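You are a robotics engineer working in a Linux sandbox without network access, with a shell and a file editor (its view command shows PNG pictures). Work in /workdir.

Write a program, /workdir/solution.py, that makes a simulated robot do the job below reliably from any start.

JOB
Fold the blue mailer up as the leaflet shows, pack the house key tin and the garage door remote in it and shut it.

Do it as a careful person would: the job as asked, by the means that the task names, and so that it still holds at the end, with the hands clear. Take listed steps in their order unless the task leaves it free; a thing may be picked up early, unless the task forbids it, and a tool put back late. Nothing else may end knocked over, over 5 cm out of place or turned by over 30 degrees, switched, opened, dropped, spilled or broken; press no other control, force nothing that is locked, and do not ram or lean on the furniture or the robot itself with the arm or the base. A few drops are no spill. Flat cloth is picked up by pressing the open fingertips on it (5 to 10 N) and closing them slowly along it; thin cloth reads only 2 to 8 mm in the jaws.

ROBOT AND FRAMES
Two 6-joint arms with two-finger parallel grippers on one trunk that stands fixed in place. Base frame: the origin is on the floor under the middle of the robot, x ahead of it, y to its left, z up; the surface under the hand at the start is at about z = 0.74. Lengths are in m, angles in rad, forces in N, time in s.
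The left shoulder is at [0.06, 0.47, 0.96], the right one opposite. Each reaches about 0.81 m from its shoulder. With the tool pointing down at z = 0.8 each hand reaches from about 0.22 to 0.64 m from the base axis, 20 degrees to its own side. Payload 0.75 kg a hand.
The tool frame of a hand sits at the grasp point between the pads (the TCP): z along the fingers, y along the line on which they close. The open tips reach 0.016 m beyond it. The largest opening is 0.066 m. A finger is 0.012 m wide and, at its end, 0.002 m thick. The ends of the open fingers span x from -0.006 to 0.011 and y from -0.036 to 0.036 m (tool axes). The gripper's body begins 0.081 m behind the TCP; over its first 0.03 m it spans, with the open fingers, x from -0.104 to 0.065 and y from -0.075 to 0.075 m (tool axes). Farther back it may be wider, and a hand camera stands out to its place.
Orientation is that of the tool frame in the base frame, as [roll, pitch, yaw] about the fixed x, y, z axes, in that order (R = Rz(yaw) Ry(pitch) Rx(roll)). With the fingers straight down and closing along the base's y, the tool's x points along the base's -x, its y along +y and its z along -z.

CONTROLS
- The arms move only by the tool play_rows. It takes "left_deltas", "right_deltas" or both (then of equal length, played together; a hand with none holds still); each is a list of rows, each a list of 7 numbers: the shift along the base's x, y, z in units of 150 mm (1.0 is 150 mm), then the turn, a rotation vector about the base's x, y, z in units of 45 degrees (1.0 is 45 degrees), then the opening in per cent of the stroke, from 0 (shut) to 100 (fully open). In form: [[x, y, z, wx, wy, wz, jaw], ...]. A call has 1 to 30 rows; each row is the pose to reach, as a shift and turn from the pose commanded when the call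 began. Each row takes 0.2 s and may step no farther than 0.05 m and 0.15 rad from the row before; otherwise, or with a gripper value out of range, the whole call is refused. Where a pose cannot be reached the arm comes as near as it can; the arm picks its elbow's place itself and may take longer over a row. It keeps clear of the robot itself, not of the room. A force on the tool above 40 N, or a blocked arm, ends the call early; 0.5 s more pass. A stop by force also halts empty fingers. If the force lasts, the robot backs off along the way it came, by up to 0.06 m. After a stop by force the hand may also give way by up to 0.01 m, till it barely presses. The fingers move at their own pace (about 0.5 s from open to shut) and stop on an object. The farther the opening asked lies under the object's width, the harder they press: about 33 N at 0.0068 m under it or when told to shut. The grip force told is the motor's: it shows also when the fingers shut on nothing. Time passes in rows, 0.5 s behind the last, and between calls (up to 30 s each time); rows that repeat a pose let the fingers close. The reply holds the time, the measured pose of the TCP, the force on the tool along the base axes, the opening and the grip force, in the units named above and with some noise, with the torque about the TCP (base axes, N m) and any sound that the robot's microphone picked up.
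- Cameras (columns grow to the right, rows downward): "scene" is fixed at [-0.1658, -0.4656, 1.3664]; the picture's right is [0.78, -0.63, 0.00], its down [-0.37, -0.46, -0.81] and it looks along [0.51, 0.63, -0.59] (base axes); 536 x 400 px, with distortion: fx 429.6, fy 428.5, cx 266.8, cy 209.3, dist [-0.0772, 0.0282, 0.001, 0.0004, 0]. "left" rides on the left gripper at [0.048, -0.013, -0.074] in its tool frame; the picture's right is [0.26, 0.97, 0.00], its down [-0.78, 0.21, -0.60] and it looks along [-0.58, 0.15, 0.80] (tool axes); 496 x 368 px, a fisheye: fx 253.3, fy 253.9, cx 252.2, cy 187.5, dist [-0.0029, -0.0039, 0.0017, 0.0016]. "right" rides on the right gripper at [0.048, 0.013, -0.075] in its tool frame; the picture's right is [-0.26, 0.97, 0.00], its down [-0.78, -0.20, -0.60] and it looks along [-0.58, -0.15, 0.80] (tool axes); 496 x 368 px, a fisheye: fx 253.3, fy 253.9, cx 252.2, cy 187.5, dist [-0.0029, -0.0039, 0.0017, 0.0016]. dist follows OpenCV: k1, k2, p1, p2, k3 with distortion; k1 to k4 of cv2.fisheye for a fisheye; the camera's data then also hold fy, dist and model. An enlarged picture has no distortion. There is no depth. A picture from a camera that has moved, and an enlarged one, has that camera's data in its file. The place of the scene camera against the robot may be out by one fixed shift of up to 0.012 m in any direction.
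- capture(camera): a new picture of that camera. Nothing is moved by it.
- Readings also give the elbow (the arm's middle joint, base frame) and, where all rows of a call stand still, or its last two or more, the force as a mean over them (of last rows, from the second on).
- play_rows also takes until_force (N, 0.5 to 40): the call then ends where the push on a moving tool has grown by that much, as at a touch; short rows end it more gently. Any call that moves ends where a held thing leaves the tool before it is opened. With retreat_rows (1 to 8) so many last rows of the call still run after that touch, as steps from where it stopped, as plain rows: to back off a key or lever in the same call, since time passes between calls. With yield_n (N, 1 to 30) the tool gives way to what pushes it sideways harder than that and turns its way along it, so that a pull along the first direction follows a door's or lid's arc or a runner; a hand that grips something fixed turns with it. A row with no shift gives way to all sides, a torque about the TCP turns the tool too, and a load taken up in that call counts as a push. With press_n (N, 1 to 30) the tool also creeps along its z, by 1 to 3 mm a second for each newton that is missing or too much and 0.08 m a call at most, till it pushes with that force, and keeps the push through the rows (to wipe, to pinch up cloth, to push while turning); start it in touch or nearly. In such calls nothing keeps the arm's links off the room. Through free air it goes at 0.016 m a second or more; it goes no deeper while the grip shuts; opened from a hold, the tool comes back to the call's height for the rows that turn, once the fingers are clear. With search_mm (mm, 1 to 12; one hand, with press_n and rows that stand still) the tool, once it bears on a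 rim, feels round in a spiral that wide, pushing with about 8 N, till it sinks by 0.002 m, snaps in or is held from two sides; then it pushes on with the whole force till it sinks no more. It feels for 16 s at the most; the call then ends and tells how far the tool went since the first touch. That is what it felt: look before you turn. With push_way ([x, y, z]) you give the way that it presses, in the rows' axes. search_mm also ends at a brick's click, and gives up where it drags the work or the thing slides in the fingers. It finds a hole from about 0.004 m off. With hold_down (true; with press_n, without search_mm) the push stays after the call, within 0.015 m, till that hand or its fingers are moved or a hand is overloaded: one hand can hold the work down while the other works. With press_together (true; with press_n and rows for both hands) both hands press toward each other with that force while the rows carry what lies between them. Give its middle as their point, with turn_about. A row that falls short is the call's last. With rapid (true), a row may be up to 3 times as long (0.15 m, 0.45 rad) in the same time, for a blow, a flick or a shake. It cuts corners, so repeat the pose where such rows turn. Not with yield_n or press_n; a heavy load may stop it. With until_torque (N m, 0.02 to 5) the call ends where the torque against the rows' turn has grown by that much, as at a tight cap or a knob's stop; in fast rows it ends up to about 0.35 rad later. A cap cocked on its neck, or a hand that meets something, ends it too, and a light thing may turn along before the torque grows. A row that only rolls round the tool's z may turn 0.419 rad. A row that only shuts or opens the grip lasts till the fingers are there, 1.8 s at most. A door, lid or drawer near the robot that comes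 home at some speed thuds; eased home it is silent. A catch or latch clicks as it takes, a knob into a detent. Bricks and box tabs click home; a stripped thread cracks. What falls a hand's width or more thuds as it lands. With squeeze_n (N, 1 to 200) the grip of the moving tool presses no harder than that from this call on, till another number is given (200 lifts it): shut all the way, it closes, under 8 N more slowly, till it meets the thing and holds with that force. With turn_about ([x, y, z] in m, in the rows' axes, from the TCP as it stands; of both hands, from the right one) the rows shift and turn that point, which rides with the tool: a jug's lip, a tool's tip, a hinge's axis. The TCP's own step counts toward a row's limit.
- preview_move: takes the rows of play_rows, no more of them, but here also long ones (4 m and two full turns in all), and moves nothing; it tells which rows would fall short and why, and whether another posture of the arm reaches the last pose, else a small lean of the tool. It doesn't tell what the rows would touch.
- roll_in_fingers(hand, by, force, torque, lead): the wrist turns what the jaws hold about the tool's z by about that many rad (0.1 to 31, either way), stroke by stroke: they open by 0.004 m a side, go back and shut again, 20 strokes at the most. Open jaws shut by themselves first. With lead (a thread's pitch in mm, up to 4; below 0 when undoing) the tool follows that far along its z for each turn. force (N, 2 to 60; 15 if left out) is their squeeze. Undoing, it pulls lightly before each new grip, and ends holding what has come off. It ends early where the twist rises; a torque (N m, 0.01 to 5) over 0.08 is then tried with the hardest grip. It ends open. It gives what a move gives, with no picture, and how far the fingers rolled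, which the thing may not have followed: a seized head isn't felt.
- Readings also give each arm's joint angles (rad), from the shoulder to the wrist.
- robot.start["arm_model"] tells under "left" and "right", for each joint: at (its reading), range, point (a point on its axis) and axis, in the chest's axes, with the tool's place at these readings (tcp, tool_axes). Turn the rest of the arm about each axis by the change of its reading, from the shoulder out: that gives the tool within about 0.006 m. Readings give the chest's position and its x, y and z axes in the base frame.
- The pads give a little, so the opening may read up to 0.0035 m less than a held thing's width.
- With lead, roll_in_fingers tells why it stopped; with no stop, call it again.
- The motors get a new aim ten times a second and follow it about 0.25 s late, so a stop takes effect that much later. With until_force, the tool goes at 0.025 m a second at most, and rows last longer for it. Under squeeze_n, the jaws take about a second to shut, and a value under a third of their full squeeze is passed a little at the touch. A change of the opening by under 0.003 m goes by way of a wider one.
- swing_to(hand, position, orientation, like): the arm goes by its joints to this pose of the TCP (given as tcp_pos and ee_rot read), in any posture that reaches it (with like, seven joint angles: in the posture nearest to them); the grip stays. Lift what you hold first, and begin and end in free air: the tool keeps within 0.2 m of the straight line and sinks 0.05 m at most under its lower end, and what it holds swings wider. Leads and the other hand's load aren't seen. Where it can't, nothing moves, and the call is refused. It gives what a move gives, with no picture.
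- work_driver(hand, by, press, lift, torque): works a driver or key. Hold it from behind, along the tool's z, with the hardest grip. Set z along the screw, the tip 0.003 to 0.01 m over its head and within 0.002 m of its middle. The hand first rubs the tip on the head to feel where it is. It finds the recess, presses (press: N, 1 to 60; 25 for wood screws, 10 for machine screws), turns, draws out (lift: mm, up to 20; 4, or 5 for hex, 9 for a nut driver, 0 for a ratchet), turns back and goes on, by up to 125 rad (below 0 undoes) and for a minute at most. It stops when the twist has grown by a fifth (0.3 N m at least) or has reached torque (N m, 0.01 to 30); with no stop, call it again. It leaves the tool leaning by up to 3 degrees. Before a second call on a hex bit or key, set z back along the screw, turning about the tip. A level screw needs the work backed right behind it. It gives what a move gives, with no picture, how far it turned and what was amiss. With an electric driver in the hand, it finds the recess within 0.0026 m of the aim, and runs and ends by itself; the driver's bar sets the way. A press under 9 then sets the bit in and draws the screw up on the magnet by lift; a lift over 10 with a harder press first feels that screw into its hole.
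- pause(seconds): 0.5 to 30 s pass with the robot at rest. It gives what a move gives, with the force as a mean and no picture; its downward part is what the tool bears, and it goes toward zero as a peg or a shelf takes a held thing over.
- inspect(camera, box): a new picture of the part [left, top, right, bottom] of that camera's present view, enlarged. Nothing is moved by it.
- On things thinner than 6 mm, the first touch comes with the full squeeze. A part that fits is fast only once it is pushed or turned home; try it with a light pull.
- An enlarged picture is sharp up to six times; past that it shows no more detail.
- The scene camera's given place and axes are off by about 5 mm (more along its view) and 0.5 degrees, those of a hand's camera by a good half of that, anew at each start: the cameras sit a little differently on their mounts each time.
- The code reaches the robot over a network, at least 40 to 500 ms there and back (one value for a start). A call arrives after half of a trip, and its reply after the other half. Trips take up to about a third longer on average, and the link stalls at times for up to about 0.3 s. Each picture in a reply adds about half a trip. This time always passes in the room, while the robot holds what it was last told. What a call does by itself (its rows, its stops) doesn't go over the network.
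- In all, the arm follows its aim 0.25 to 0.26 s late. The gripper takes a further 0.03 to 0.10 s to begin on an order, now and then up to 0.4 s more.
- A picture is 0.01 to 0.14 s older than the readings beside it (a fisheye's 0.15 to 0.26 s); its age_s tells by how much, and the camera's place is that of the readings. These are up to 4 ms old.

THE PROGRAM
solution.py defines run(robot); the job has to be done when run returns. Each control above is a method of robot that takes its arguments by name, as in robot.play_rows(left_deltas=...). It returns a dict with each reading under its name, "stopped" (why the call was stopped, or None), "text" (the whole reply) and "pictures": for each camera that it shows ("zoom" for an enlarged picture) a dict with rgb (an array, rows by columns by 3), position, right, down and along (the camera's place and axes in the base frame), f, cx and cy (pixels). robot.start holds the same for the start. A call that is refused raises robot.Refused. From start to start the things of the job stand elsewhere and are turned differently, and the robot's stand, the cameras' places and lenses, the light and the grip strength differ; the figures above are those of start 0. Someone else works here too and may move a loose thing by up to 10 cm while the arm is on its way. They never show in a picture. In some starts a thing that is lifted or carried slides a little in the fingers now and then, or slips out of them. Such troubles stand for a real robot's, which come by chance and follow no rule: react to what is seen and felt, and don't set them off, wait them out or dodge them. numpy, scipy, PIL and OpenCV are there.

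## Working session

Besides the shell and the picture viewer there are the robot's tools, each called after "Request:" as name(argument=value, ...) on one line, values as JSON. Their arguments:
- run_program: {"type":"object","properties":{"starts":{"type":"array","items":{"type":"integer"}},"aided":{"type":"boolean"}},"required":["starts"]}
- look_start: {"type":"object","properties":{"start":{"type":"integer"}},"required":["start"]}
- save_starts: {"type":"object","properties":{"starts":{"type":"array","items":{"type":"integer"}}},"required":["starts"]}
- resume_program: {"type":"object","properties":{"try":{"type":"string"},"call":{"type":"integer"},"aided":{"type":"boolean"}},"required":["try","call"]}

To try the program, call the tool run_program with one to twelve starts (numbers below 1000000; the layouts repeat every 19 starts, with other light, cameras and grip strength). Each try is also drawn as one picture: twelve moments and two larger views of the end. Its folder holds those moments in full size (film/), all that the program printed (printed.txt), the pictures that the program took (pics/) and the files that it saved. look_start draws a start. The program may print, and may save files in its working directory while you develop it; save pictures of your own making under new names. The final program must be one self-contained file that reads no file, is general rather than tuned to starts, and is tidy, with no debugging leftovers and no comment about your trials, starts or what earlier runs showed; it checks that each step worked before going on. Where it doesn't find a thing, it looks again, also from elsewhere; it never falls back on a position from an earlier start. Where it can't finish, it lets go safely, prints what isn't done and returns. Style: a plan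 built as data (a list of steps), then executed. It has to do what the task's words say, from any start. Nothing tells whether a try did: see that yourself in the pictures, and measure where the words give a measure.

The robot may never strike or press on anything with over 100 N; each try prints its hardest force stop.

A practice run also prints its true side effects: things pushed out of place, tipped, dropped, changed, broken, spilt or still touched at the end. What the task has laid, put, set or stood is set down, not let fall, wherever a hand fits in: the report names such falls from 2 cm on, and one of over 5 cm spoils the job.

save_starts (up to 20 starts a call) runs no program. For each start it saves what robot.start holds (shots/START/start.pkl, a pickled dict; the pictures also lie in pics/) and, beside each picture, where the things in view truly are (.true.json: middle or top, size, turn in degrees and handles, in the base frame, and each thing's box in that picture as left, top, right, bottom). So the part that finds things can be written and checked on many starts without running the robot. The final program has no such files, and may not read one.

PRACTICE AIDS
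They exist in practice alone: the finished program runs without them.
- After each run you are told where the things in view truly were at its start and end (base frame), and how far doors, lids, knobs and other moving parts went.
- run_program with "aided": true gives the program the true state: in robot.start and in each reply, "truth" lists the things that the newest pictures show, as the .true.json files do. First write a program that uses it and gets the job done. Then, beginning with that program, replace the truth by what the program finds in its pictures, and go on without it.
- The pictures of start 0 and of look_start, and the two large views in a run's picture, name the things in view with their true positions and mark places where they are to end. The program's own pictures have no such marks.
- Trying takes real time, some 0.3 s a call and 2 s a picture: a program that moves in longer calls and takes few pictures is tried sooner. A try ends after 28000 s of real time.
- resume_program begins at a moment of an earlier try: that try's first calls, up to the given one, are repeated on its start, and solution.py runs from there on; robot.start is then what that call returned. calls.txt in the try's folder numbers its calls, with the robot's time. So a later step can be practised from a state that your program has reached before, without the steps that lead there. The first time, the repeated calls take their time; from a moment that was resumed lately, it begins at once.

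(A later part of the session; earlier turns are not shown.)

```bash
cd /workdir && cat src/d_job.py
```

```text
# ---------------------------------------------------------------- the job

# Views for calibrating: x, distance to the hand's own side, z, camera side, lean azimuth, lean.
SURVEY = [(450, 90, 130, 15, 15, 60), (460, 80, 100, 60, -45, 30), (400, 180, 120, 75, -150, 40),
          (370, 20, 140, -165, -120, 60), (330, 50, 150, -60, -90, 60), (400, 130, 120, -135, -135, 50),
          (310, 20, 140, 180, 30, 30)]
# Views for finding the things: x, distance to the hand's own side.
SEARCH = [(360, 330), (300, 230), (440, 230), (440, 430), (280, 430), (360, 90)]
# Where the mailer lies for each part of the work, so that both arms reach it well.
FLAT_PLACE, BACK_PLACE = Frame(392, -5, 0), Frame(348, -10, 38)
SIDE_PLACE = {"left": Frame(375, 10, -10), "right": Frame(375, 25, 5)}
LID_PLACE = Frame(375, 10, -9)
HIGH_VIEW = vec(-55, -115, 200), tool(-105, (75, 20))   # for the right camera, of the lid
LOW_VIEW = vec(-35, -125, 100), tool(-100, (80, 30))
WING_AXES = {"left": edge_grip(0, 0, -98, -1)[1], "right": edge_grip(0, 0, 130, 1)[1]}   # how each hand takes the lid
SHUT = 172   # from this slope on, the lid is level with the walls
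TRIES = 5


def require(condition, complaint):
    if not condition:
        raise Trouble(complaint)


class Eyes(Hands):
    """Keeps track of the mailer (`state`: its place and the angle of each crease) and finds the things."""

    def __init__(self, robot):
        super().__init__(robot)
        self.state = dict.fromkeys(list(PANELS)[1:], 0.0)
        self.seen = {}
        self.holder = None   # the hand that pinches the front wall
        self.fetcher = {TIN: "left", REMOTE: "right"}   # the hand that looks for each thing first
        self.load = None     # the thing in a hand, with the place and the way that it lay
        self.pile = vec(3, -7)   # where the things go in the tray: the left wing will swing down beside them
        self.lid_held = False

    def believe(self, state):
        self.state.update(state)
        self.frame = Frame(self.state["x"], self.state["y"], self.state["yaw"])

    def picture(self, hand):
        self.seen[hand] = View(self.arms[hand], self.robot.capture(camera=hand)["pictures"][hand])
        return self.seen[hand]

    def aside(self, *hands):
        self.swing({hand: [(vec(350, 280 * SIDE[hand], 200), tool(180, (-45 * SIDE[hand], 10)), WIDE)]
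                    for hand in hands}, WORLD)

    def outlook(self, hand, target):
        az = -65 * SIDE[hand]
        p = self.frame.world(target) - heading(az) * 120 + UP * 140
        return np.clip(p, (270, -300, 0), (470, 400, 260)), tool(az + 180, (az, 20)), WIDE

    def look(self, movers=(), target=(0, 0, 30), folds=None, cameras=HANDS, tilted=False, instead=()):
        """Measures the mailer and returns the misfit. The `movers` first go to see it well.

        folds: {crease: (angle expected, spread)}; instead: the same for each way that the last step may have failed."""
        def fit(case):
            expected = {**self.state, **{name: angle for name, (angle, _) in case.items()},
                        "z": 0, "roll": 0, "pitch": 0}
            spreads = {"x": 20, "y": 20, "yaw": 8, **{name: 3 for name in PANELS if abs(expected.get(name, 0)) > 4},
                       **{name: spread for name, (_, spread) in case.items()},
                       **({"z": 8, "roll": 5, "pitch": 5} if tilted else {})}
            state = fit_mailer(views, expected, spreads)
            return misfit(views, state), {key: state[key] for key in state if key in case or key not in PANELS}

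        for _ in range(3):
            if movers:
                self.swing({hand: [self.outlook(hand, target)] for hand in movers}, WORLD)
            self.pause(0.5)
            views, before = [self.picture(hand) for hand in cameras], self.frame
            wrong, state = fit(folds or {})
            for other in map(fit, instead):
                if other[0] < 0.65 * wrong - 0.003:
                    wrong, state = other
            self.believe(state)
            if wrong < 0.16 and (not movers or self.frame.near(before, 50, 25)):
                return wrong
        raise Trouble("the mailer does not look as it should")

    def look_round(self, **what):
        """A look with every hand that is free."""
        self.look([hand for hand in HANDS if hand != self.holder], **what)

    def survey(self):
        views = [View(arm, self.robot.start["pictures"][hand]) for hand, arm in self.arms.items()]
        for _ in range(3):
            self.aside(*HANDS)
            for hand, s in SIDE.items():
                for x, y, z, face, az, lean in SURVEY:
                    self.swing({hand: [(vec(x, 40 + s * y, z), tool(s * face, (s * az, lean)), WIDE)]}, WORLD, wait=4)
                    views.append(self.picture(hand))
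                self.aside(hand)
            place, errors = calibrate(list(self.arms.values()), views)
            if sum(len(e) > 30 and np.median(abs(e)) < 0.8 for e in errors) >= len(views) - 2:
                return self.believe(place)
            views = []
        raise Trouble("the views of the blank do not agree")

    def see_thing(self, hand, name, middle, reach):
        """The middle and long axis (azimuth) of the thing's top, if this hand's camera sees it there."""
        score, p, R = find_thing(self.picture(hand), name, middle, reach)
        if score > 0.78:
            return p, np.degrees(np.arctan2(R[1, 0], R[0, 0]))

    def search(self, name):
        """Looks for the thing from one place after another. The hand that sees it will fetch it."""
        for hand in (self.fetcher[name], OTHER[self.fetcher[name]]):
            s = SIDE[hand]
            for x, y in SEARCH:
                p = vec(x, y if s > 0 else -0.8 * y, 230)
                self.swing({hand: [(p, tool(s * 165), WIDE)]}, WORLD, wait=4)
                if found := self.see_thing(hand, name, vec(p[0] + 50, p[1], THICK), 190):
                    self.fetcher[name] = hand
                    return found
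            self.aside(hand)
        raise Trouble("the %s is not to be seen" % name)


class Walls(Eyes):
    """Turns the blank into a tray."""

    def rise(self, hands, height):
        self.go({hand: [(self.planned(hand) + UP * height,)] for hand in hands}, step=15, free=True)

    def touch_down(self, spots, force, **options):
        self.go({hand: [(p + UP * 22,)] for hand, p in spots.items()}, free=True)
        self.go({hand: [(p + UP * 2,)] for hand, p in spots.items()}, step=10)
        self.press(spots, force, **options)

    def drag(self, goal):
        """Slides the flat blank with shut fingers pressed on its side walls."""
        for _ in range(4):
            self.look_round(target=(20, 0, 0))
            if self.frame.near(goal, 22, 6) and abs(self.frame.origin[0] - goal.origin[0]) < 11:
                return
            spots = {}
            for hand, s in SIDE.items():
                reach = lambda p: np.linalg.norm((self.frame.world(p) - self.arms[hand].points[0])[:2])
                spot = min((vec(u, s * v, CARD) for u in (-30, 0, 30) for v in (90, 115, 150, 185)),
                           key=lambda p: max(reach(p), 540) + max(310 - self.frame.world(p)[0], 0)
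                           + np.hypot(p[0], s * p[1] - 115) / 10)
                if all(self.arms[hand].reaches(self.frame.world(spot + UP * z), self.frame.R @ tool(180))
                       for z in (0, 90)):
                    spots[hand] = spot
            require(spots, "the blank is out of reach")
            if len(spots) == 1:
                self.aside(OTHER[min(spots)])
            self.swing({hand: [(p + UP * 90, tool(180), 0)] for hand, p in spots.items()})
            self.touch_down(spots, 8)
            ways = {hand: [self.frame.carried(self.pose(hand), goal, k / 4) for k in range(1, 5)] for hand in spots}
            for part in (slice(None), slice(3, None)):
                self.go({hand: way[part] for hand, way in ways.items()}, step=8, turn=3, wait=2, free=True,
                        press_n=8, push_way=DOWN)
            self.rise(spots, 60)
            self.believe(dict(x=goal.origin[0], y=goal.origin[1], yaw=goal.yaw))
        raise Trouble("the blank does not slide to its place")

    def arch(self):
        """Squeezes the front ears toward each other till one buckles down and props up the front edge."""
        way = {hand: heading(-123 * s) for hand, s in SIDE.items()}
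        axes = {hand: tool(147 * s, (-130 * s, 14)) for hand, s in SIDE.items()}
        pad = lambda hand, v, z: astride(vec(-84, SIDE[hand] * (v + 3.2), z), axes[hand], way[hand], WIDE)
        self.swing({hand: [(pad(hand, 132, 60), axes[hand], WIDE)] for hand in HANDS})
        self.go({hand: [(pad(hand, 132, z),) for z in (10, 5, 1)] for hand in HANDS}, step=15)
        self.press(HANDS, 6)
        low = {hand: (self.at(hand) - pad(hand, 122, 0))[2] for hand in HANDS}
        for squeeze in (10, 14, 18, 21, 24, 27):
            self.go({hand: [(pad(hand, 122 - squeeze, low[hand]),)] for hand in HANDS}, step=2, wait=1,
                    press_n=6, push_way=DOWN)
            if sum((pad(hand, 122, 0) - self.at(hand))[1] * s for hand, s in SIDE.items()) > 38:
                break
        self.go({hand: [(self.planned(hand) + vec(0, s * (squeeze + 12), z),) for z in (2, 50)]
                 for hand, s in SIDE.items()}, step=8, free=True)

    def front_gaps(self):
        """How high the front edge stands off the table on each side."""
        self.look_round(target=(-50, 0, 0), tilted=True, folds={
            name: (self.state[name], 25) for name in ("left front ear", "right front ear")})
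        return {hand: self.state["z"] + (tilt_of(self.state) @ on_panel("front", -104, 45 * s, self.state))[2]
                for hand, s in SIDE.items()}

    def front_stands(self):
        ears = lambda *angle: {side + " front ear": angle for side in HANDS}
        self.look_round(target=(-30, 0, 20), folds={"front": (79, 4), **ears(-28, 4)},
                        instead=[{"front": (15, 20), **ears(0, 12)}])
        return self.state["front"] > 60

    def fold_front(self):
        if self.state["front"] > 20 and self.front_stands():
            return
        propped = lambda hand: self.state["front"] > 20 or self.state[hand + " front ear"] < -20
        if not any(map(propped, HANDS)):
            self.drag(FLAT_PLACE)
            self.arch()
        gaps = self.front_gaps()
        hand = max(gaps, key=gaps.get)
        require(gaps[hand] > 10 and propped(hand), "the front edge has not come up")
        s, other, forward = SIDE[hand], OTHER[hand], heading(0)
        axes = lambda lean, aside=0: tool(90 * s, (0, lean), (90 * s, aside))
        under = lambda u, z, lean: (astride(vec(u, 45 * s, z), axes(lean), forward, WIDE), axes(lean), WIDE)

        def stroke(angle):
            R = axes(np.interp(angle, (15, 50, 138), (32, 18, 12)), np.interp(angle, (40, 138), (0, -15)))
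            jaw = np.interp(angle, (15, 50, 100), (66, 40, 28))
            tip = hooked("front", 58, angle, 45 * s, R, 11) + forward * np.interp(angle, (30, 50, 90), (6, 6, 0))
            return astride(tip, R, forward, jaw), R, jaw

        holding, spot = tool(90 * s, (115 * s, 36)), vec(22, -5 * s, 8)
        self.swing({other: [(vec(50, -90 * s, 100), holding, 0)]})
        self.swing({hand: [under(-108, 70, 22)]})
        self.move(hand, under(-112, 20, 23), step=10, free=True)
        self.move(hand, under(-111, 4, 24), under(-101, 3, 28), under(-90, 3, 33), step=6)
        self.swing({other: [(spot + UP * 50, holding, 0)]})
        self.touch_down({other: spot}, 13, hold_down=True)
        self.believe(dict(zip("xy", self.frame.world((np.clip(self.at(other)[0] - spot[0], 0, 7), 0, 0)))))
        self.move(hand, under(-93, 3, 33), step=3)
        self.state["front"] = 79
        self.take_up_play(hand, UP * 10, 6)
        self.move(hand, *map(stroke, (20, 30, 45, 60, 75, 90, 105, 120, 138)), step=8)
        self.move(hand, (None,), wait=22, press_n=14, free=True)
        self.move(hand, *[stroke(angle)[:1] for angle in (120, 100, 80, 65)], step=12, free=True)
        self.take_up_play(other, UP * 10, 4)
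        self.move(other, (self.planned(other) + UP * 22,), step=8)
        self.move(other, (vec(70, -70 * s, 110),), free=True)
        self.rise([hand], 60)
        require(self.front_stands(), "the front wall has not stayed up")

    def pinch(self, hand, what):
        self.jaws(hand, 0, wait=3)
        require(0.8 < self.arms[hand].gap < 4.5, "the %s is not between the fingers" % what)

    def let_go(self):
        if hand := self.holder:
            self.holder = None
            self.jaws(hand, 30)
            self.move(hand, backed(self.pose(hand), 60), free=True)

    def hold(self, hand, goal, along=48, lean=24):
        """Takes the mailer by its front wall, holds that upright and brings it to `goal`."""
        s = SIDE[hand]
        grip = edge_grip(-80, along * s, -lean * s, s)
        if self.holder != hand or self.arms[hand].gap < 0.8:
            self.let_go()
            self.state["front"] = 86
            self.look_round()
            p, R = folded("front", grip, self.state)
            self.swing({hand: [(*backed((p - vec(0, 7 * s, -4), R), 45), 36)]})
            self.look(cameras=[OTHER[hand], hand])
            self.move(hand, backed((p - vec(0, 7 * s, 0), R), 30), (p, R), step=8)
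            self.holder = hand
            self.pinch(hand, "front wall")
        elif self.frame.near(goal, 20, 8):
            return
        for _ in range(3):
            self.aside(OTHER[hand])
            upright = swung(self.pose(hand), vec(-46.5, 0, CARD / 2), (0, 1, 0), 90 - self.front_tilt(hand))
            p, R = upright[0] * (1, 1, 0) + UP * min(upright[0][2], 36), upright[1]
            self.move(hand, *[self.frame.carried((p + UP * 2, R), goal, k) for k in (0, 0.5, 1)], step=10, turn=4)
            self.believe(dict(x=goal.origin[0], y=goal.origin[1], yaw=goal.yaw, front=90))
            self.move(hand, (p, R), free=True)
            self.move(hand, (p - UP, R))
            self.look_round()
            require(self.arms[hand].gap > 0.8 and abs(self.at(hand)[0] + 46.5) < 9, "the front wall has slipped away")
            if self.frame.near(goal, 15, 6):
                return
        raise Trouble("the mailer does not follow the hand")

    def front_tilt(self, hand):
        """The angle of the front wall, from the fingers that pinch it."""
        normal = self.pose(hand)[1][:, 1] * SIDE[hand]
        return np.degrees(np.arctan2(normal[0], normal[2]))

    def fold_back(self):
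        """The left hand pinches a corner of the lid and pushes it in, so that the back wall folds far over and sets."""
        if self.state["back"] > 78:
            return
        self.hold("right", BACK_PLACE, 45, 15)
        level = swung(self.pose("right"), vec(-46.5, 0, CARD / 2), (0, 1, 0), 5)
        front = lambda roll: rolled(level, roll, 121)
        corner = lambda back, slope, roll=0: rolled(
< truncated lines 285-503 >
...he thing is seen on the pile in the tray, clear of where the flap and the wings will go."""
        for hand in (self.fetcher[name], OTHER[self.fetcher[name]]):
            if found := self.see_thing(hand, name, self.frame.world((0, 0, floor + THICK)), 40):
                half = abs(rz(found[1] - self.frame.yaw)[:2, :2]) @ SIZES[name] / 2
                u, v, _ = self.frame.local(found[0])
                self.pile = np.clip((u, v), (-2, -12), (6, -4))
                return u - half[0] > -38 and abs(v) + half[1] < 57

    def pack(self, name, floor):
        """Sets the thing down crosswise in the middle of the tray, on what lies there up to the height `floor`."""
        self.settle()
        if self.lies_inside(name, floor):
            return
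        self.aside(OTHER[self.fetcher[name]])
        self.pick(name)
        hand = self.fetcher[name]
        R = tool(90 * SIDE[hand])
        self.swing({hand: [(vec(0, 20 * SIDE[hand], 120), R, 0)]})
        offset, frame = R @ self.in_hand(name), self.frame
        self.look()
        if self.frame.near(frame, 6, 4):
            self.believe(dict(x=frame.origin[0], y=frame.origin[1], yaw=frame.yaw))
        at = lambda z: (vec(*self.pile, z) - offset, R)
        self.move(hand, at(70), free=True)
        self.move(hand, at(70), free=True)
        self.check_held(name)
        self.move(hand, at(np.clip(17 + offset[2], floor + 3, floor + 7)), step=8)   # keeps the fingers off the walls
        self.load = None
        self.jaws(hand, self.arms[hand].gap + 4, wait=4)
        self.move(hand, (self.planned(hand) + UP * 25,), step=6)
        self.move(hand, at(110), step=12, free=True)
        self.look_round()
        require(self.lies_inside(name, floor), "the %s does not lie in the mailer" % name)

    def slope(self):
        return self.state["back"] + self.state["lid"]

    def see_lid(self, slope, spread, target, **others):
        """A look with the right hand, the lid expected at `slope`."""
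        folds = {name.replace("_", " "): angle for name, angle in others.items()}
        self.look(["right"], target, {"lid": (slope - self.state["back"], spread), **folds}, ["right"])

    def find_lid(self):
        """Measures the lid, its wings and its flap after they have been let go and have sprung back."""
        self.see_lid(self.slope() - 28, 25, (20, 0, 70), flap=(min(self.state["flap"], 50), 15),
                     **{side + "_wing": (min(self.state[side + " wing"], 100), 20) for side in HANDS})

    def raise_lid(self):
        """The left hand takes the lid by its left wing and stands it up."""
        self.settle()
        self.look_round(target=(80, 0, 60), folds={"back": (85, 4), "lid": (self.slope() - 85, 8)})
        first = self.state["left wing"]
        wing = lambda back, slope, angle: folded("left wing", edge_grip(157, 100, -90, -1),
                                                 {"back": back, "lid": slope - back, "left wing": angle})
        back, slope = self.state["back"], self.slope()
        p, R = wing(back, slope, first)[0], wing(back, slope, 28)[1]
        self.swing({"left": [(*backed((p, R), 60), 50)]})
        self.move("left", backed((p, R), 40), free=True)
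        self.move("left", (p,), step=10)
        self.move("left", (*wing(back, slope, 20), 0), step=4)
        self.pinch("left", "left wing")
        self.move("left", *[wing(back, angle, 20) for angle in np.linspace(slope, 82, 6)[1:]], step=8, turn=4)
        self.see_lid(82, 8, (46, -30, 90), left_wing=(20, 4))

    def wing_sweep(self, hand, angle):
        """One finger is behind the lid, the other sweeps the wing round."""
        radius, a = np.interp(angle, (90, 130), (34, 39)), np.radians(angle)
        height = radius * np.sin(a)
        gap = 46 if angle < 100 else height + 8
        p = vec(163, SIDE[hand] * (72 + radius * np.cos(a)), CARD / 2 + height - gap / 2)
        return *folded("lid", (p, WING_AXES[hand]), self.state), gap

    def turn_wing(self, hand):
        """Pinches the wing's end and turns it far enough for a finger to get behind it."""
        s, name = SIDE[hand], hand + " wing"
        end = lambda angle: folded(name, edge_grip(162, 102 * s, -153 * s, -s), {**self.state, name: angle})
        first = self.state[name]
        self.swing({hand: [(*backed(end(first), 60), 30)]})
        self.move(hand, backed(end(first), 35), free=True)
        self.move(hand, end(first), step=10)
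        self.pinch(hand, name)
        self.move(hand, *map(end, np.linspace(first, 120, 9)[1:]), step=8, turn=6)
        self.move(hand, *map(end, (100, 80, 60)), step=12, turn=8)
        self.jaws(hand, 30)
        self.move(hand, backed(end(60), 45), free=True)
        self.state[name] = 60

    def clamp_wing(self, hand):
        """Clamps the wing flat on the lid, from where it will spring back to about square. This holds the lid."""
        s, name = SIDE[hand], hand + " wing"
        way = [self.wing_sweep(hand, angle) for angle in np.linspace(self.state[name] - 15, 132, 7)]
        p, R, gap = way[0]
        if hand == "left":
            self.flip(True)
            self.swing({hand: [(vec(0, 200, 190), R, gap)]})
        self.swing({hand: [(p + vec(0, 30 * s, 0) - R[:, 2] * 30, R, gap)]})
        self.move(hand, (p + vec(0, 15 * s, 0),), free=True)
        self.steer(hand, OTHER[hand], way, step=6)
        self.move(hand, (on_panel("lid", 168, 47 * s, self.state, CARD), R, 0), step=4, wait=3)
        require(3.5 < self.arms[hand].gap < 9, "the %s is not clamped on the lid" % name)
        self.state[name] = 172
        self.move(hand, (on_panel("lid", 162, 47 * s, self.state, CARD),), step=4)
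        self.lid_held |= hand == "left"

    def retake_lid(self):
        """The left hand clamps a lid that was let go, while the right one keeps the mailer from sliding off."""
        stop = on_panel("lid", 160, -75, self.state, 7), tool(180, (90, 60))
        self.swing({"right": [(*backed(stop, 60), 0)]})
        self.move("right", backed(stop, 25), free=True)
        self.move("right", stop, step=8)
        self.clamp_wing("left")
        self.move("right", backed(stop, 60), free=True)

    def fold_wings(self):
        """Each hand in turn holds the lid while the other folds its wing."""
        if self.slope() > 50:
            self.find_lid()
        if self.state["left wing"] > 40:
            self.retake_lid()
        else:
            self.raise_lid()
        if self.state["right wing"] < 50:
            self.turn_wing("right")
            self.see_lid(self.slope(), 5, (46, -30, 90), right_wing=(55, 15))
            require(self.state["right wing"] > 45, "the right wing has not turned")
        self.state["right wing"] = 60
        self.clamp_wing("right")
        if not self.lid_held:
            self.jaws("left", 30)
            self.move("left", backed(self.pose("left"), 45), free=True)
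            self.state["left wing"] = 10
            self.turn_wing("left")
            self.clamp_wing("left")
        way = [self.wing_sweep("right", angle) for angle in (130, 110, 90, 70)]
        self.move("right", *way, (way[-1][0] + vec(0, -25, 25),), step=10, free=True)
        self.see_lid(self.slope(), 5, (46, -30, 90), back=(self.state["back"], 5), right_wing=(101, 15))
        require(self.state["right wing"] > 82, "the right wing has not stayed in")

    def lid_way(self):
        """The way of the left hand that holds the lid: its pose for a slope, bearing `down` on the box."""
        (p, R), back = unfolded("lid", self.planned_pose("left"), self.state), self.state["back"]
        return lambda slope, down=0: folded("lid", (p + UP * down, spin((1, 0, 0), -down) @ R),
                                            {"back": back, "lid": slope - back})

    def flap_is_in(self, slope, flap, viewpoint):
        """Unless it is behind the front wall, the flap stands out of the mailer's outline."""
        self.state["back"] = 90
        self.swing({"right": [(*viewpoint, WIDE)]})
        wrong = self.look(cameras=["right"], folds={"lid": (slope - 90, 8), "flap": (flap, 2)},
                          instead=[{"lid": (55, 20), "flap": (45, 20)}])
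        return wrong < 0.1 and self.slope() > 150 and self.state["flap"] > 84

    def bring_lid_over(self, back, lift):
        holding = self.lid_way()
        self.move("left", *[holding(slope, -lift) for slope in np.linspace(self.slope(), 134, 6)[1:]], step=8, turn=4)
        self.look(cameras=["right"], folds={"back": (back, 1), "lid": (134 - back, 6),
                                            "flap": (min(self.state["flap"], 55), 3 + 3 * lift)})

    def push_flap_in(self):
        """The right hand folds the flap as far as the wings let it, and keeps it there while the lid comes down."""
        holding, back, first, start = self.lid_way(), self.state["back"], self.slope(), self.state["flap"]

        def on_flap(slope, flap, radius, off=0):
            p = on_panel("flap", 194.4 + radius, 32, {"back": back, "lid": slope - back, "flap": flap}, -off - 7)
            return p, tool(180, (0, np.interp(flap, (0, 110), (0, 22))), (90, 12))

        p, R = on_flap(first, start, 40, 14)
        self.swing({"right": [(p + UP * 30, R, 0)]})
        self.move("right", (p,), free=True)
        lead = self.steer("right", "left", [on_flap(first + 1, flap, np.interp(flap, (40, 134), (40, 32)))
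                                            for flap in (10, 32, 54, 76, 96, 115, 134) if flap > start], step=6)
        self.together([{"left": holding(slope, down), "right": (p + lead, R)}
                       for slope, flap, radius, down in ((143, 133, 31, 1), (150, 130, 27, 2), (158, 125, 22, 4))
                       for p, R in [on_flap(slope, flap, radius)]], step=4, turn=2)
        p = on_flap(158, 100, 20)[0]
        self.move("right", (p,), (p + vec(-15, -10, 65),), step=10, free=True)

    def tuck(self):
        """The left hand brings the lid over, and the right steers the flap in behind the front wall."""
        if not self.lid_held:
            self.find_lid()
            self.retake_lid()
        for back, lift in ((max(self.state["back"], 87), 0), (90, 4), (90, 4)):
            self.bring_lid_over(back, lift)
            self.push_flap_in()
            if self.flap_is_in(158, 103, HIGH_VIEW) and front_edge_shows(self.seen["right"], self.frame):
                return
        raise Trouble("the flap has not gone in")

    def is_shut(self):
        return self.flap_is_in(168, 90, LOW_VIEW) and self.slope() > SHUT

    def shut(self):
        """The right hand takes the lid over from the left and presses it home."""
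        if not self.lid_held and not self.flap_is_in(170, 95, LOW_VIEW):
            self.tuck()
        R, on_lid = tool(180, (90, 12)), lambda off: on_panel("lid", 176, -8, self.state, -off)
        self.swing({"right": [(on_lid(0) + UP * 45, R, 0)]})
        self.move("right", (on_lid(0) + UP * 15,), free=True)
        self.press(["right"], 4, rows=10, hold_down=True)
        if self.lid_held:
            self.lid_held = False
            (p, R), up = self.pose("left"), on_lid(1) - on_lid(0)
            self.move("left", (p + up * 3, R, 16), wait=2)
            self.move("left", (p + up * 3 - R[:, 2] * 60,), (p + up * 50 - R[:, 2] * 100,), step=8, free=True)
            self.state["left wing"] = 103
        self.press(["right"], 9, rows=22, hold_down=True)
        self.pause(5)
        self.rise(["right"], 70)
        require(self.is_shut(), "the lid does not stay shut")

    def square_up(self):
        """With one finger pressed on the lid, the other draws in the front wall, which the flap has splayed."""
        if self.slope() <= SHUT:
            self.shut()
        R = tool(-90, (0, 20))
        spread = lambda z, jaw: (astride(vec(-6, -25, z), R, heading(180), jaw), R, jaw)
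        self.swing({"right": [spread(120, WIDE)]})
        self.move("right", spread(95, WIDE), free=True)
        self.move("right", spread(65, WIDE), step=8)
        self.press(["right"], 6)
        z = (self.at("right") - spread(0, WIDE)[0])[2]
        self.move("right", *[spread(z, jaw) for jaw in (58, 52, 46, 40, 34)], step=5, wait=4, press_n=6, push_way=DOWN)
        self.move("right", spread(z, 56), spread(z + 60, 56), step=8, free=True)
        self.pause(10)
        require(self.is_shut(), "the lid has come open again")

    def park(self):
        for hand, s in SIDE.items():
            with suppress(Trouble, self.robot.Refused):
                self.move(hand, (self.planned(hand) + vec(0, 50 * s, 50),), free=True)

    def withdraw(self):
        """Puts back what is carried, opens both hands and takes them clear."""
        self.lid_held = False
        with suppress(Trouble, self.robot.Refused):
            if self.load:
                hand = self.fetcher[self.load[0]]
                self.rise([hand], max(0, 130 - self.at(hand)[2]))
                self.put_down(*self.load)
        with suppress(Trouble, self.robot.Refused):
            self.let_go()
        for hand, arm in self.arms.items():
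            with suppress(Trouble, self.robot.Refused):
                if self.at(hand)[2] < 150:
                    self.jaws(hand, min(WIDE, arm.gap + 20))
                    self.move(hand, backed(self.pose(hand), 60), free=True)
                    self.rise([hand], 50)
        with suppress(Trouble, self.robot.Refused):
            self.flip(False)


# ---------------------------------------------------------------- the plan

PLAN = [
    ("find the blank", Job.survey),
    ("clear the tin out of the way", Job.clear_away, TIN, {"left": (420, 420), "right": (490, -305)}),
    ("clear the remote out of the way", Job.clear_away, REMOTE, {"left": (310, 440), "right": (380, -305)}),
    ("fold the front wall up", Job.fold_front),
    ("fold the back wall up", Job.fold_back),
    ("fold the left back ear in", Job.fold_ear, "left", "back"),
    ("fold the left front ear in", Job.fold_ear, "left", "front"),
    ("fold the right back ear in", Job.fold_ear, "right", "back"),
    ("fold the right front ear in", Job.fold_ear, "right", "front"),
    ("fold the right side", Job.fold_side, "right"),
    ("fold the left side", Job.fold_side, "left"),
    ("pack the tin", Job.pack, TIN, CARD),
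    ("pack the remote", Job.pack, REMOTE, CARD + THICK),
    ("fold the wings in", Job.fold_wings),
    ("tuck the flap in", Job.tuck),
    ("shut the lid", Job.shut),
    ("square the front wall", Job.square_up),
]


def run(robot):
    job = Job(robot)
    for index, (title, step, *arguments) in enumerate(PLAN):
        for _ in range(TRIES):
            try:
                step(job, *arguments)
                break
            except (Trouble, ValueError, robot.Refused) as trouble:
                print("Could not %s: %s" % (title, trouble))
                job.withdraw()
        else:
            print("Not done:", "; ".join(entry[0] for entry in PLAN[index:]))
            break
    job.park()
```

```bash
cd /workdir && sed -n 284,504p src/d_job.py
```

```text
        corner = lambda back, slope, roll=0: rolled(
            folded("lid", edge_grip(176, 50, -135, -1), {"back": back, "lid": slope - back}), roll, 121)
        first = self.state["back"], self.state["back"] + self.state["lid"]
        tilt = 22 if corner(*first)[0][2] < 55 else 0
        self.move("right", *map(front, (0, tilt / 2, tilt)), step=8, turn=3)
        p, R = corner(*first, tilt)
        self.swing({"left": [(p - R[:, 2] * 60 + UP * 40, R, 50)]})
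        self.move("left", backed((p, R), 50), free=True)
        self.move("left", (p,), step=8)
        self.pinch("left", "lid")
        stages = ((15, 25, 0.8), (30, 42, 0.4), (45, 50, 0.1), (60, 52, 0), (75, 52, 0), (90, 52, 0), (105, 52, 0),
                  (120, 50, 0), (135, 49, 0), (150, 48, 0))
        self.together([{"right": front(roll * tilt), "left": corner(back, slope, roll * tilt)}
                       for back, slope, roll in stages if back > first[0] + 8], step=8, turn=4)
        p, R = corner(150, 48)
        for _ in range(2):
            p = p + (corner(150, 48)[0] - self.at("left") + (self.at("right") - level[0]) * (1, 0, 0)) * (1, 0, 1)
            self.move("left", (p, R), step=8)
        self.pause(28)
        self.move("left", corner(135, 42), corner(120, 35), corner(103, 27), step=8, turn=4)
        self.jaws("left", 30)
        self.move("left", backed(corner(103, 27), 50), free=True)
        self.look_round(target=(50, 0, 40), folds={"back": (88, 15), "lid": (-58, 15), "left back ear": (-30, 4),
                                                   "right back ear": (-30, 4)})
        require(self.state["back"] > 78, "the back wall has not stayed up")

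    def ear_is_in(self, hand, wall):
        """An ear that stands farther open than this would jam the side wall as that comes up."""
        name, least = "%s %s ear" % (hand, wall), 86 if wall == "back" else 66
        self.look_round(target=(0, 50 * SIDE[hand], 25),
                        folds={name: (least + 12, 4), "back": (self.state["back"], 6 if wall == "back" else 3)})
        self.state[name] = ear_angle(self.seen[hand], self.state, name)
        return self.state[name] > least

    def fold_ear(self, hand, wall):
        """One finger sweeps the ear in. At the back the other goes behind the wall, and the two clamp the ear flat."""
        s, back, name = SIDE[hand], wall == "back", "%s %s ear" % (hand, wall)
        w, first = (1, -30) if back else (-1, -45)
        self.hold(OTHER[hand], SIDE_PLACE[hand])

        def sweep(angle, off=4, behind=None):
            az = -90 + np.interp(angle, (0, 100, 150), (-15, 0, 0) if back else (15, 0, -7))
            v = 113 - back * np.interp(angle, (90, 135, 150), (0, 1.5, 6))
            p = on_panel(name, 59 * w, v * s, {**self.state, name: angle}, -off)
            z = np.interp(angle, (-20, 30, 120), (14, 26, 24)) if back else 18
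            R = tool((az + 180) * s, (az * s, np.interp(angle, (40, 120), (50, 60)) if back else 54))
            behind = behind or np.interp(angle, (105, 125), (12, 5))
            jaw = back * np.interp(angle, (20, 80), (0, 48 + behind - p[0]))
            return astride(vec(p[0], p[1], z), R, heading(0), jaw), R, jaw

        p, R, _ = sweep(first, 22)
        self.swing({hand: [(p - R[:, 2] * 60 + UP * 10, R, 0)]})
        self.move(hand, backed((p, R), 25), free=True)
        self.move(hand, (p,), step=10)
        self.state[wall] = min(self.state[wall], 92)
        self.move(hand, *map(sweep, np.linspace(first + 10, 60 if back else 152, 10)), step=8)
        if back:
            self.steer(hand, self.holder, map(sweep, (75, 90, 105, 120, 135, 150)), step=6)
            self.jaws(hand, 0, wait=16)
        clamped = not back or 1.2 < self.arms[hand].gap < 8
        way = [sweep(angle, 4, -5) for angle in ((140, 120, 100) if back else (130, 110, 90, 70))]
        self.move(hand, *way, (way[-1][0] + vec(0, 40 * s, 25),), step=10, free=True)
        require(self.ear_is_in(hand, wall) and clamped, "the %s has not stayed in" % name)

    def side_stroke(self, hand, outer, total, lean, jaw, lap, off):
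        """One finger lies `lap` from the inner wall's end; `total` is the sum of the side's three creases."""
        s, R = SIDE[hand], tool(180, (-90 * SIDE[hand], lean))
        creases = {hand + " outer": outer, hand + " top": (total - outer) / 2, hand + " inner": (total - outer) / 2}
        return astride(on_panel(hand + " inner", 17, s * (204 - lap), creases, -off), R, vec(0, s, 0), jaw), R, jaw

    def lift_side(self, hand):
        """The holder rolls the mailer; the hand reaches under the raised side and carries it up and over."""
        s, other = SIDE[hand], OTHER[hand]
        rim = 84 if self.state[other + " outer"] > 45 else 121
        level, roll = self.pose(other), s * 24 * 288 / (204 + rim)
        axes = lambda lean: tool(180, (-90 * s, lean))
        self.swing({hand: [(vec(-75, 165 * s, 110), axes(60), 0)]})
        self.move(other, rolled(level, roll / 2, rim), rolled(level, roll, rim), step=8, turn=3)
        self.move(hand, (vec(-75, 160 * s, 62), axes(66)), free=True)
        self.move(hand, (vec(17, 158 * s, 62),), step=12)
        self.together([{other: rolled(level, roll / 2, rim), hand: (vec(17, 154 * s, 68),)},
                       {other: level, hand: self.side_stroke(hand, 46, 50, 66, 0, 26, 3)}], step=6, turn=3)
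        return [(60, 65, 58, 0, 25, 2), (75, 80, 48, 0, 24, 2), (88, 97, 36, 12, 23, 2), (90, 125, 28, 30, 23, 1),
                (91, 155, 20, 42, 23, 1), (92, 180, 12, 46, 24, 1), (92, 210, 7, 42, 22, 1), (91, 235, 5, 36, 18, 1)]

    def straddle_side(self, hand):
        """Brings the open fingers down round a side that has sprung back."""
        outer = self.state[hand + " outer"]
        p, R, jaw = self.side_stroke(hand, outer, 154, 45, 58, 23, 14)
        self.swing({hand: [(p + UP * 50, R, jaw)]})
        self.move(hand, (p,), free=True)
        return [(outer, 156, 45, 56, 23, 1), ((outer + 91) / 2, 168, 42, 52, 23, 1), (91, 180, 38, 52, 23, 1),
                (91, 210, 24, 43, 22, 1), (91, 235, 12, 34, 18, 1)]

    def side_angles(self, hand, angles, spreads):
        return {hand + " " + part: guess for part, guess in zip(("outer", "top", "inner"), zip(angles, spreads))}

    def find_side(self, hand):
        """Measures a side that was let go: it is closed, has sprung back, or is down, where the ears may have opened."""
        self.look_round(target=(0, 60 * SIDE[hand], 30), folds=self.side_angles(hand, (90, 90, 90), (3, 3, 3)),
                        instead=[self.side_angles(hand, (51, 38, 70), (10, 3, 10)),
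                                 self.side_angles(hand, (15, 10, 3), (15, 15, 3))])
        if self.state[hand + " outer"] < 20:
            for wall in ("back", "front"):
                if not self.ear_is_in(hand, wall):
                    self.fold_ear(hand, wall)

    def fold_side(self, hand):
        """Stands the outer wall up, rolls the inner wall over the ears and strokes its tab down into the slot."""
        s, axes = SIDE[hand], lambda lean: tool(180, (-90 * SIDE[hand], lean))
        closed = self.side_angles(hand, (90, 90, 90), (3, 3, 3))
        if self.state[hand + " outer"]:
            self.find_side(hand)
        self.hold(OTHER[hand], SIDE_PLACE[hand])
        if self.state[hand + " outer"] < 78:
            self.clicked = False
            self.state[hand + " outer"] = max(self.state[hand + " outer"], 1)
            rows = self.lift_side(hand) if sum(map(self.state.get, closed)) < 120 else self.straddle_side(hand)
            self.move(hand, *[self.side_stroke(hand, *row) for row in rows + [(90, 250, 5, 27, 13, 1)]], step=6, turn=4)
            self.seat(hand)
        else:
            self.swing({hand: [(vec(8, 68 * s, 110), axes(55), 0)]})
        self.move(hand, (vec(8, 68 * s, 82), axes(55), 0), free=True)
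        self.move(hand, (vec(8, 66 * s, 66),), step=8)
        self.press([hand], 22, rows=16)
        self.move(hand, (vec(17, 100 * s, 110),), free=True)
        require(self.clicked, "the %s tab has not clicked home" % hand)
        self.look_round(target=(0, 40 * s, 30), folds={**closed, hand + " front ear": (90, 3), hand + " back ear": (90, 3)})

    def seat(self, hand):
        """Clamps the doubled side and rocks it, so that the inner finger works the tab down into its slot."""
        s, axes = SIDE[hand], lambda lean: tool(180, (-90 * SIDE[hand], lean))
        z = self.planned(hand)[2]
        for rocked_before in range(3):
            self.move(hand, (vec(17, 78 * s, z), axes(5), 0), wait=3)
            require(self.arms[hand].gap > 5.5, "the %s side has not come over" % hand)
            self.move(hand, (vec(17, 80 * s, z - 2), axes(-12)), turn=2, wait=1)
            if self.clicked and rocked_before:
                break
            self.move(hand, (None, None, 14), wait=2)
            self.move(hand, (vec(17, 78 * s, z), axes(5)), turn=3)
        self.move(hand, (None, None, 28), wait=2)
        self.move(hand, (vec(17, 79 * s, 80), axes(6)), free=True)


class Job(Walls):
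    """Packs the tray and shuts it."""

    def pick(self, name):
        """Lifts the thing by the middle of its long sides."""
        middle, az = self.search(name)
        for _ in range(5):
            hand = self.fetcher[name]
            home = self.arms[hand].points[0] - middle
            face = min(az, az + 180, key=lambda a: abs(wrap(a - np.degrees(np.arctan2(home[1], home[0])))))
            self.swing({hand: [(middle + UP * 60, tool(face), WIDE)]}, WORLD, wait=4)
            before, (middle, az) = middle, self.see_thing(hand, name, middle, 120) or self.search(name)
            if np.linalg.norm(middle - before) > 15:
                continue
            face += wrap(2 * (az - face)) / 2
            spot = self.frame.local(middle * (1, 1, 0))
            self.move(hand, (spot + UP * 30, self.frame.R.T @ tool(face)), free=True, wait=4)
            if (close := self.see_thing(hand, name, middle, 12)) and np.linalg.norm(close[0] - middle) < 6:
                break
            self.rise([hand], 50)
        else:
            raise Trouble("the %s does not stay in sight" % name)
        self.move(hand, (spot + UP * 5,), step=10)
        self.jaws(hand, 0, wait=4)
        self.check_held(name)
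        self.load = name, middle[:2], face
        self.rise([hand], 135)
        self.check_held(name)

    def check_held(self, name):
        require(-5 < self.arms[self.fetcher[name]].gap - SIZES[name][1] < 3, "the %s is not between the fingers" % name)

    def in_hand(self, name):
        """The middle of the held thing's underside, in the tool's axes from the fingertips."""
        hand = self.fetcher[name]
        self.pause(0.5)
        self.check_held(name)
        view, (tip, R) = self.picture(hand), self.arms[hand].tip()
        score, p, axes = max((fit_thing(view, name, tip + R @ vec(x, 0, -9), R @ spin((1, 0, 0), 180) @ rz(yaw),
                                        (6, 2, 4), (2, 8, 2)) for yaw in (0, 180) for x in (-16, -8, 0, 8, 16)),
                             key=lambda match: match[0])
        return (p - axes[:, 2] * THICK - tip) @ R * (1, 0, 1) if score > 0.7 else vec(0, 0, 5)

    def clear_away(self, name, spots):
        """Moves a thing to the spot on its side if the blank lies near it or will come near it."""
        middle, _ = self.search(name)
        places = [self.frame, FLAT_PLACE, BACK_PLACE, *SIDE_PLACE.values()]
        rims = [place.world(self.frame.carried((p, np.eye(3)), FLAT_PLACE, k)[0] if k else p)
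                for place in places for k in ((0, 0.3, 0.6) if place is self.frame else (0,)) for p in RIM[::6]]
        if np.linalg.norm((np.array(rims) - middle)[:, :2], axis=1).min() > 65:
            return
        self.pick(name)
        hand = self.fetcher[name]
        self.put_down(name, spots[hand], 180 - 10 * SIDE[hand])

    def put_down(self, name, spot, face):
        hand, self.load = self.fetcher[name], None
        self.swing({hand: [(vec(*spot, 130), tool(face), 0)]}, WORLD)
        p = self.frame.local(vec(*spot, self.in_hand(name)[2]))
        self.move(hand, (p + UP * 25,), free=True)
        self.move(hand, (p,), step=8)
        self.jaws(hand, WIDE)
        self.rise([hand], 150)

    def settle(self):
        """Has the mailer stand free at the place for packing and shutting."""
        self.let_go()
        self.look_round(folds={"front": (86, 1), "lid": (self.state["lid"], 6)})
        if not self.frame.near(LID_PLACE, 22, 8):
            self.hold("right", LID_PLACE)
            self.let_go()
            self.look_round()

    def lies_inside(self, name, floor):
        """Whether the thing is seen on the pile in the tray, clear of where the flap and the wings will go."""
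        for hand in (self.fetcher[name], OTHER[self.fetcher[name]]):
```

```bash
cd /workdir && ls runs/082_start111 | head -80; wc runs/082_start111/dev.txt; cut -c1-260 runs/082_start111/dev.txt | head -120
```

```text
calls.txt
dev.txt
film
film.png
log.txt
pics
printed.txt
s09.pkl
solution.py
v044_find_side.pkl
v045_find_side.pkl
v046_find_side.pkl
v047_find_side.pkl
v048_hold.pkl
v049_hold.pkl
v050_hold.pkl
v051_fold_ear.pkl
v052_find_side.pkl
v053_find_side.pkl
v054_find_side.pkl
v055_find_side.pkl
v056_find_side.pkl
v057_find_side.pkl
v058_hold.pkl
v059_hold.pkl
v060_hold.pkl
v061_find_side.pkl
v062_find_side.pkl
v063_find_side.pkl
v064_find_side.pkl
v065_find_side.pkl
v066_hold.pkl
v067_hold.pkl
v068_hold.pkl
v069_fold_ear.pkl
v070_find_side.pkl
v071_find_side.pkl
v072_find_side.pkl
v073_find_side.pkl
v074_find_side.pkl
v075_hold.pkl
v076_hold.pkl
v077_hold.pkl
v078_find_side.pkl
v079_find_side.pkl
v080_find_side.pkl
v081_find_side.pkl
v082_find_side.pkl
v083_hold.pkl
v084_hold.pkl
v085_hold.pkl
z455_lift_side.png
z457_lift_side.png
z459_lift_side.png
z461_lift_side.png
z463_lift_side.png
z467_fail9.png
z508_lift_side.png
z510_lift_side.png
z512_lift_side.png
z514_lift_side.png
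z516_lift_side.png
z520_fail9.png
z570_lift_side.png
z572_lift_side.png
z574_lift_side.png
z576_lift_side.png
z578_lift_side.png
z582_fail9.png
z623_lift_side.png
z625_lift_side.png
z627_lift_side.png
z629_lift_side.png
z631_lift_side.png
z635_fail9.png
z676_lift_side.png
z678_lift_side.png
z680_lift_side.png
z682_lift_side.png
z684_lift_side.png
  84  673 4003 runs/082_start111/dev.txt
== 9 fold_side #407 t720
#411 v44 find_side m0.16 378 19 5 RFE=87(64) RBE=89(80) RO=93(4) RT=90(23) RI=90(-1)
#411 v45 find_side m0.02 379 18 6 RFE=87(64) RBE=89(80) RO=3 RT=37(23) RI=-13(-1)
#411 v46 find_side m0.02 379 19 6 RFE=87(64) RBE=88(80) RO=6 RT=16(23)
#415 v47 find_side m0.02 379 18 6 back=85 RFE=87(64) RBE=97(80) RT=37(23) RI=-13(-1)
   ear 80 true 80
#419 v48 hold m0.01 380 18 6 RFE=87(64) RT=36(23) RI=-13(-1)
#423 v49 hold m0.01 379 19 6 RFE=87(64) RI=-14(-1)
#433 v50 hold m0.01 378 26 5 RFE=87(64)
#449 v51 fold_ear m0.01 374 22 4 back=82 RFE=87(64) RI=-14(-2)
   ear 108 true 102
#453 v52 find_side m0.01 375 23 4 RFE=78(64) RI=-14(-2)
   ear 68 true 64
#455 TRUE lift_side back=81 RBE=102 RT=21
#457 TRUE lift_side LI=4 LO=10 LT=5
#463 TRUE lift_side LO=1 LT=1 RI=5 RO=10 RT=69
!! Trouble('the right side has not come over') [('fold_side', 1153), ('seat', 1169), ('require', 774)]
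#467 TRUE fail9 back=85 RBE=90 RI=0 RO=6 RT=34
== 9 fold_side #476 t810
#480 v53 find_side m0.15 372 22 4 LFE=76(67) RBE=108(90) RT=90(34) RI=90(0)
#480 v54 find_side m0.02 374 22 4 LFE=76(67) RBE=108(90) RO=6 RI=1
#480 v55 find_side m0.02 374 22 4 LFE=76(67) RBE=108(90) RO=6 RT=34
#484 v56 find_side m0.01 373 22 5 back=85 LFE=76(67)
   ear 96 true 90
#488 v57 find_side m0.02 373 22 5 LFE=76(67) RFE=78(64)
   ear 68 true 64
#492 v58 hold m0.01 374 22 5 LFE=76(67)
#496 v59 hold m0.01 374 22 5 LFE=76(67)
#506 v60 hold m0.01 379 26 6 LFE=76(67)
#508 TRUE lift_side LFE=67 LI=1
#510 TRUE lift_side LI=4 LO=10 LT=5
#516 TRUE lift_side back=82 LO=1 LT=1 RI=5 RO=11 RT=68
!! Trouble('the right side has not come over') [('fold_side', 1153), ('seat', 1169), ('require', 774)]
#520 TRUE fail9 RI=0 RO=7 RT=35
== 9 fold_side #529 t873
#533 v61 find_side m0.16 376 24 6 LFE=76(59) RT=90(34) RI=90(0)
#533 v62 find_side m0.03 378 24 6 LFE=76(59) RO=6 RI=2
#533 v63 find_side m0.03 378 25 6 LFE=76(59) RO=6 RT=34
#537 v64 find_side m0.02 379 24 6 back=86 LFE=76(59)
   ear 92 true 90
#541 v65 find_side m0.03 378 24 6 LFE=76(59) RFE=78(66)
   ear 64 true 66
#545 v66 hold m0.02 378 24 7 LFE=76(59)
#549 v67 hold m0.01 378 25 7 LFE=76(59)
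#559 v68 hold m0.01 377 25 5 LFE=76(59)
#568 v69 fold_ear m0.01 382 25 6 LFE=76(59) RFE=78(68)
   ear 68 true 68
#570 TRUE lift_side back=79 LFE=59 LI=1 RFE=68 RO=4
#572 TRUE lift_side LI=5 LO=10 LT=6
#578 TRUE lift_side LO=1 LT=1 RI=4 RO=14 RT=66
!! Trouble('the right side has not come over') [('fold_side', 1153), ('seat', 1169), ('require', 774)]
#582 TRUE fail9 back=84 RI=0 RO=6 RT=35
== 9 fold_side #591 t956
#595 v70 find_side m0.15 382 23 7 LFE=76(59) RT=90(35) RI=90(0)
#595 v71 find_side m0.02 384 23 7 LFE=76(59) RO=6 RI=2
#595 v72 find_side m0.02 384 23 7 LFE=76(59) RO=6 RT=34
#599 v73 find_side m0.03 384 22 7 back=85 LFE=76(59)
   ear 96 true 90
#603 v74 find_side m0.03 383 22 7 LFE=76(59) RFE=78(69)
   ear 68 true 69
#607 v75 hold m0.02 383 23 8 LFE=76(59)
#611 v76 hold m0.01 383 23 8 LFE=76(59)
#621 v77 hold m0.01 379 24 5 LFE=76(59)
#623 TRUE lift_side LI=1
#625 TRUE lift_side LI=4 LO=10 LT=5
#631 TRUE lift_side LO=1 LT=1 RI=4 RO=15 RT=63
!! Trouble('the right side has not come over') [('fold_side', 1153), ('seat', 1169), ('require', 774)]
#635 TRUE fail9 back=87 RI=0 RO=6 RT=36
== 9 fold_side #644 t1020
#648 v78 find_side m0.15 378 24 6 LFE=76(58) RT=90(35) RI=90(0)
#648 v79 find_side m0.02 379 23 6 LFE=76(58) RO=5 RI=4
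#648 v80 find_side m0.02 379 24 6 LFE=76(58) RO=6 RT=35
#652 v81 find_side m0.02 379 23 6 back=86 LFE=76(58)
   ear 104 true 90
#656 v82 find_side m0.03 379 23 6 LFE=76(58) RBE=104(90)
   ear 72 true 70
#660 v83 hold m0.01 379 23 6 LFE=76(58) RBE=104(90)
#664 v84 hold m0.01 379 24 6 LFE=76(58) RBE=104(90)
#674 v85 hold m0.01 379 25 5 LFE=76(58) RBE=104(90)
#676 TRUE lift_side back=84 LI=1
#678 TRUE lift_side LI=4 LO=10 LT=5
#684 TRUE lift_side LO=1 LT=1 RFE=71 RI=4 RO=15 RT=62
!! Trouble('the right side has not come over') [('fold_side', 1153), ('seat', 1169), ('require', 774)]
#688 TRUE fail9 RI=0 RO=6 RT=36
```

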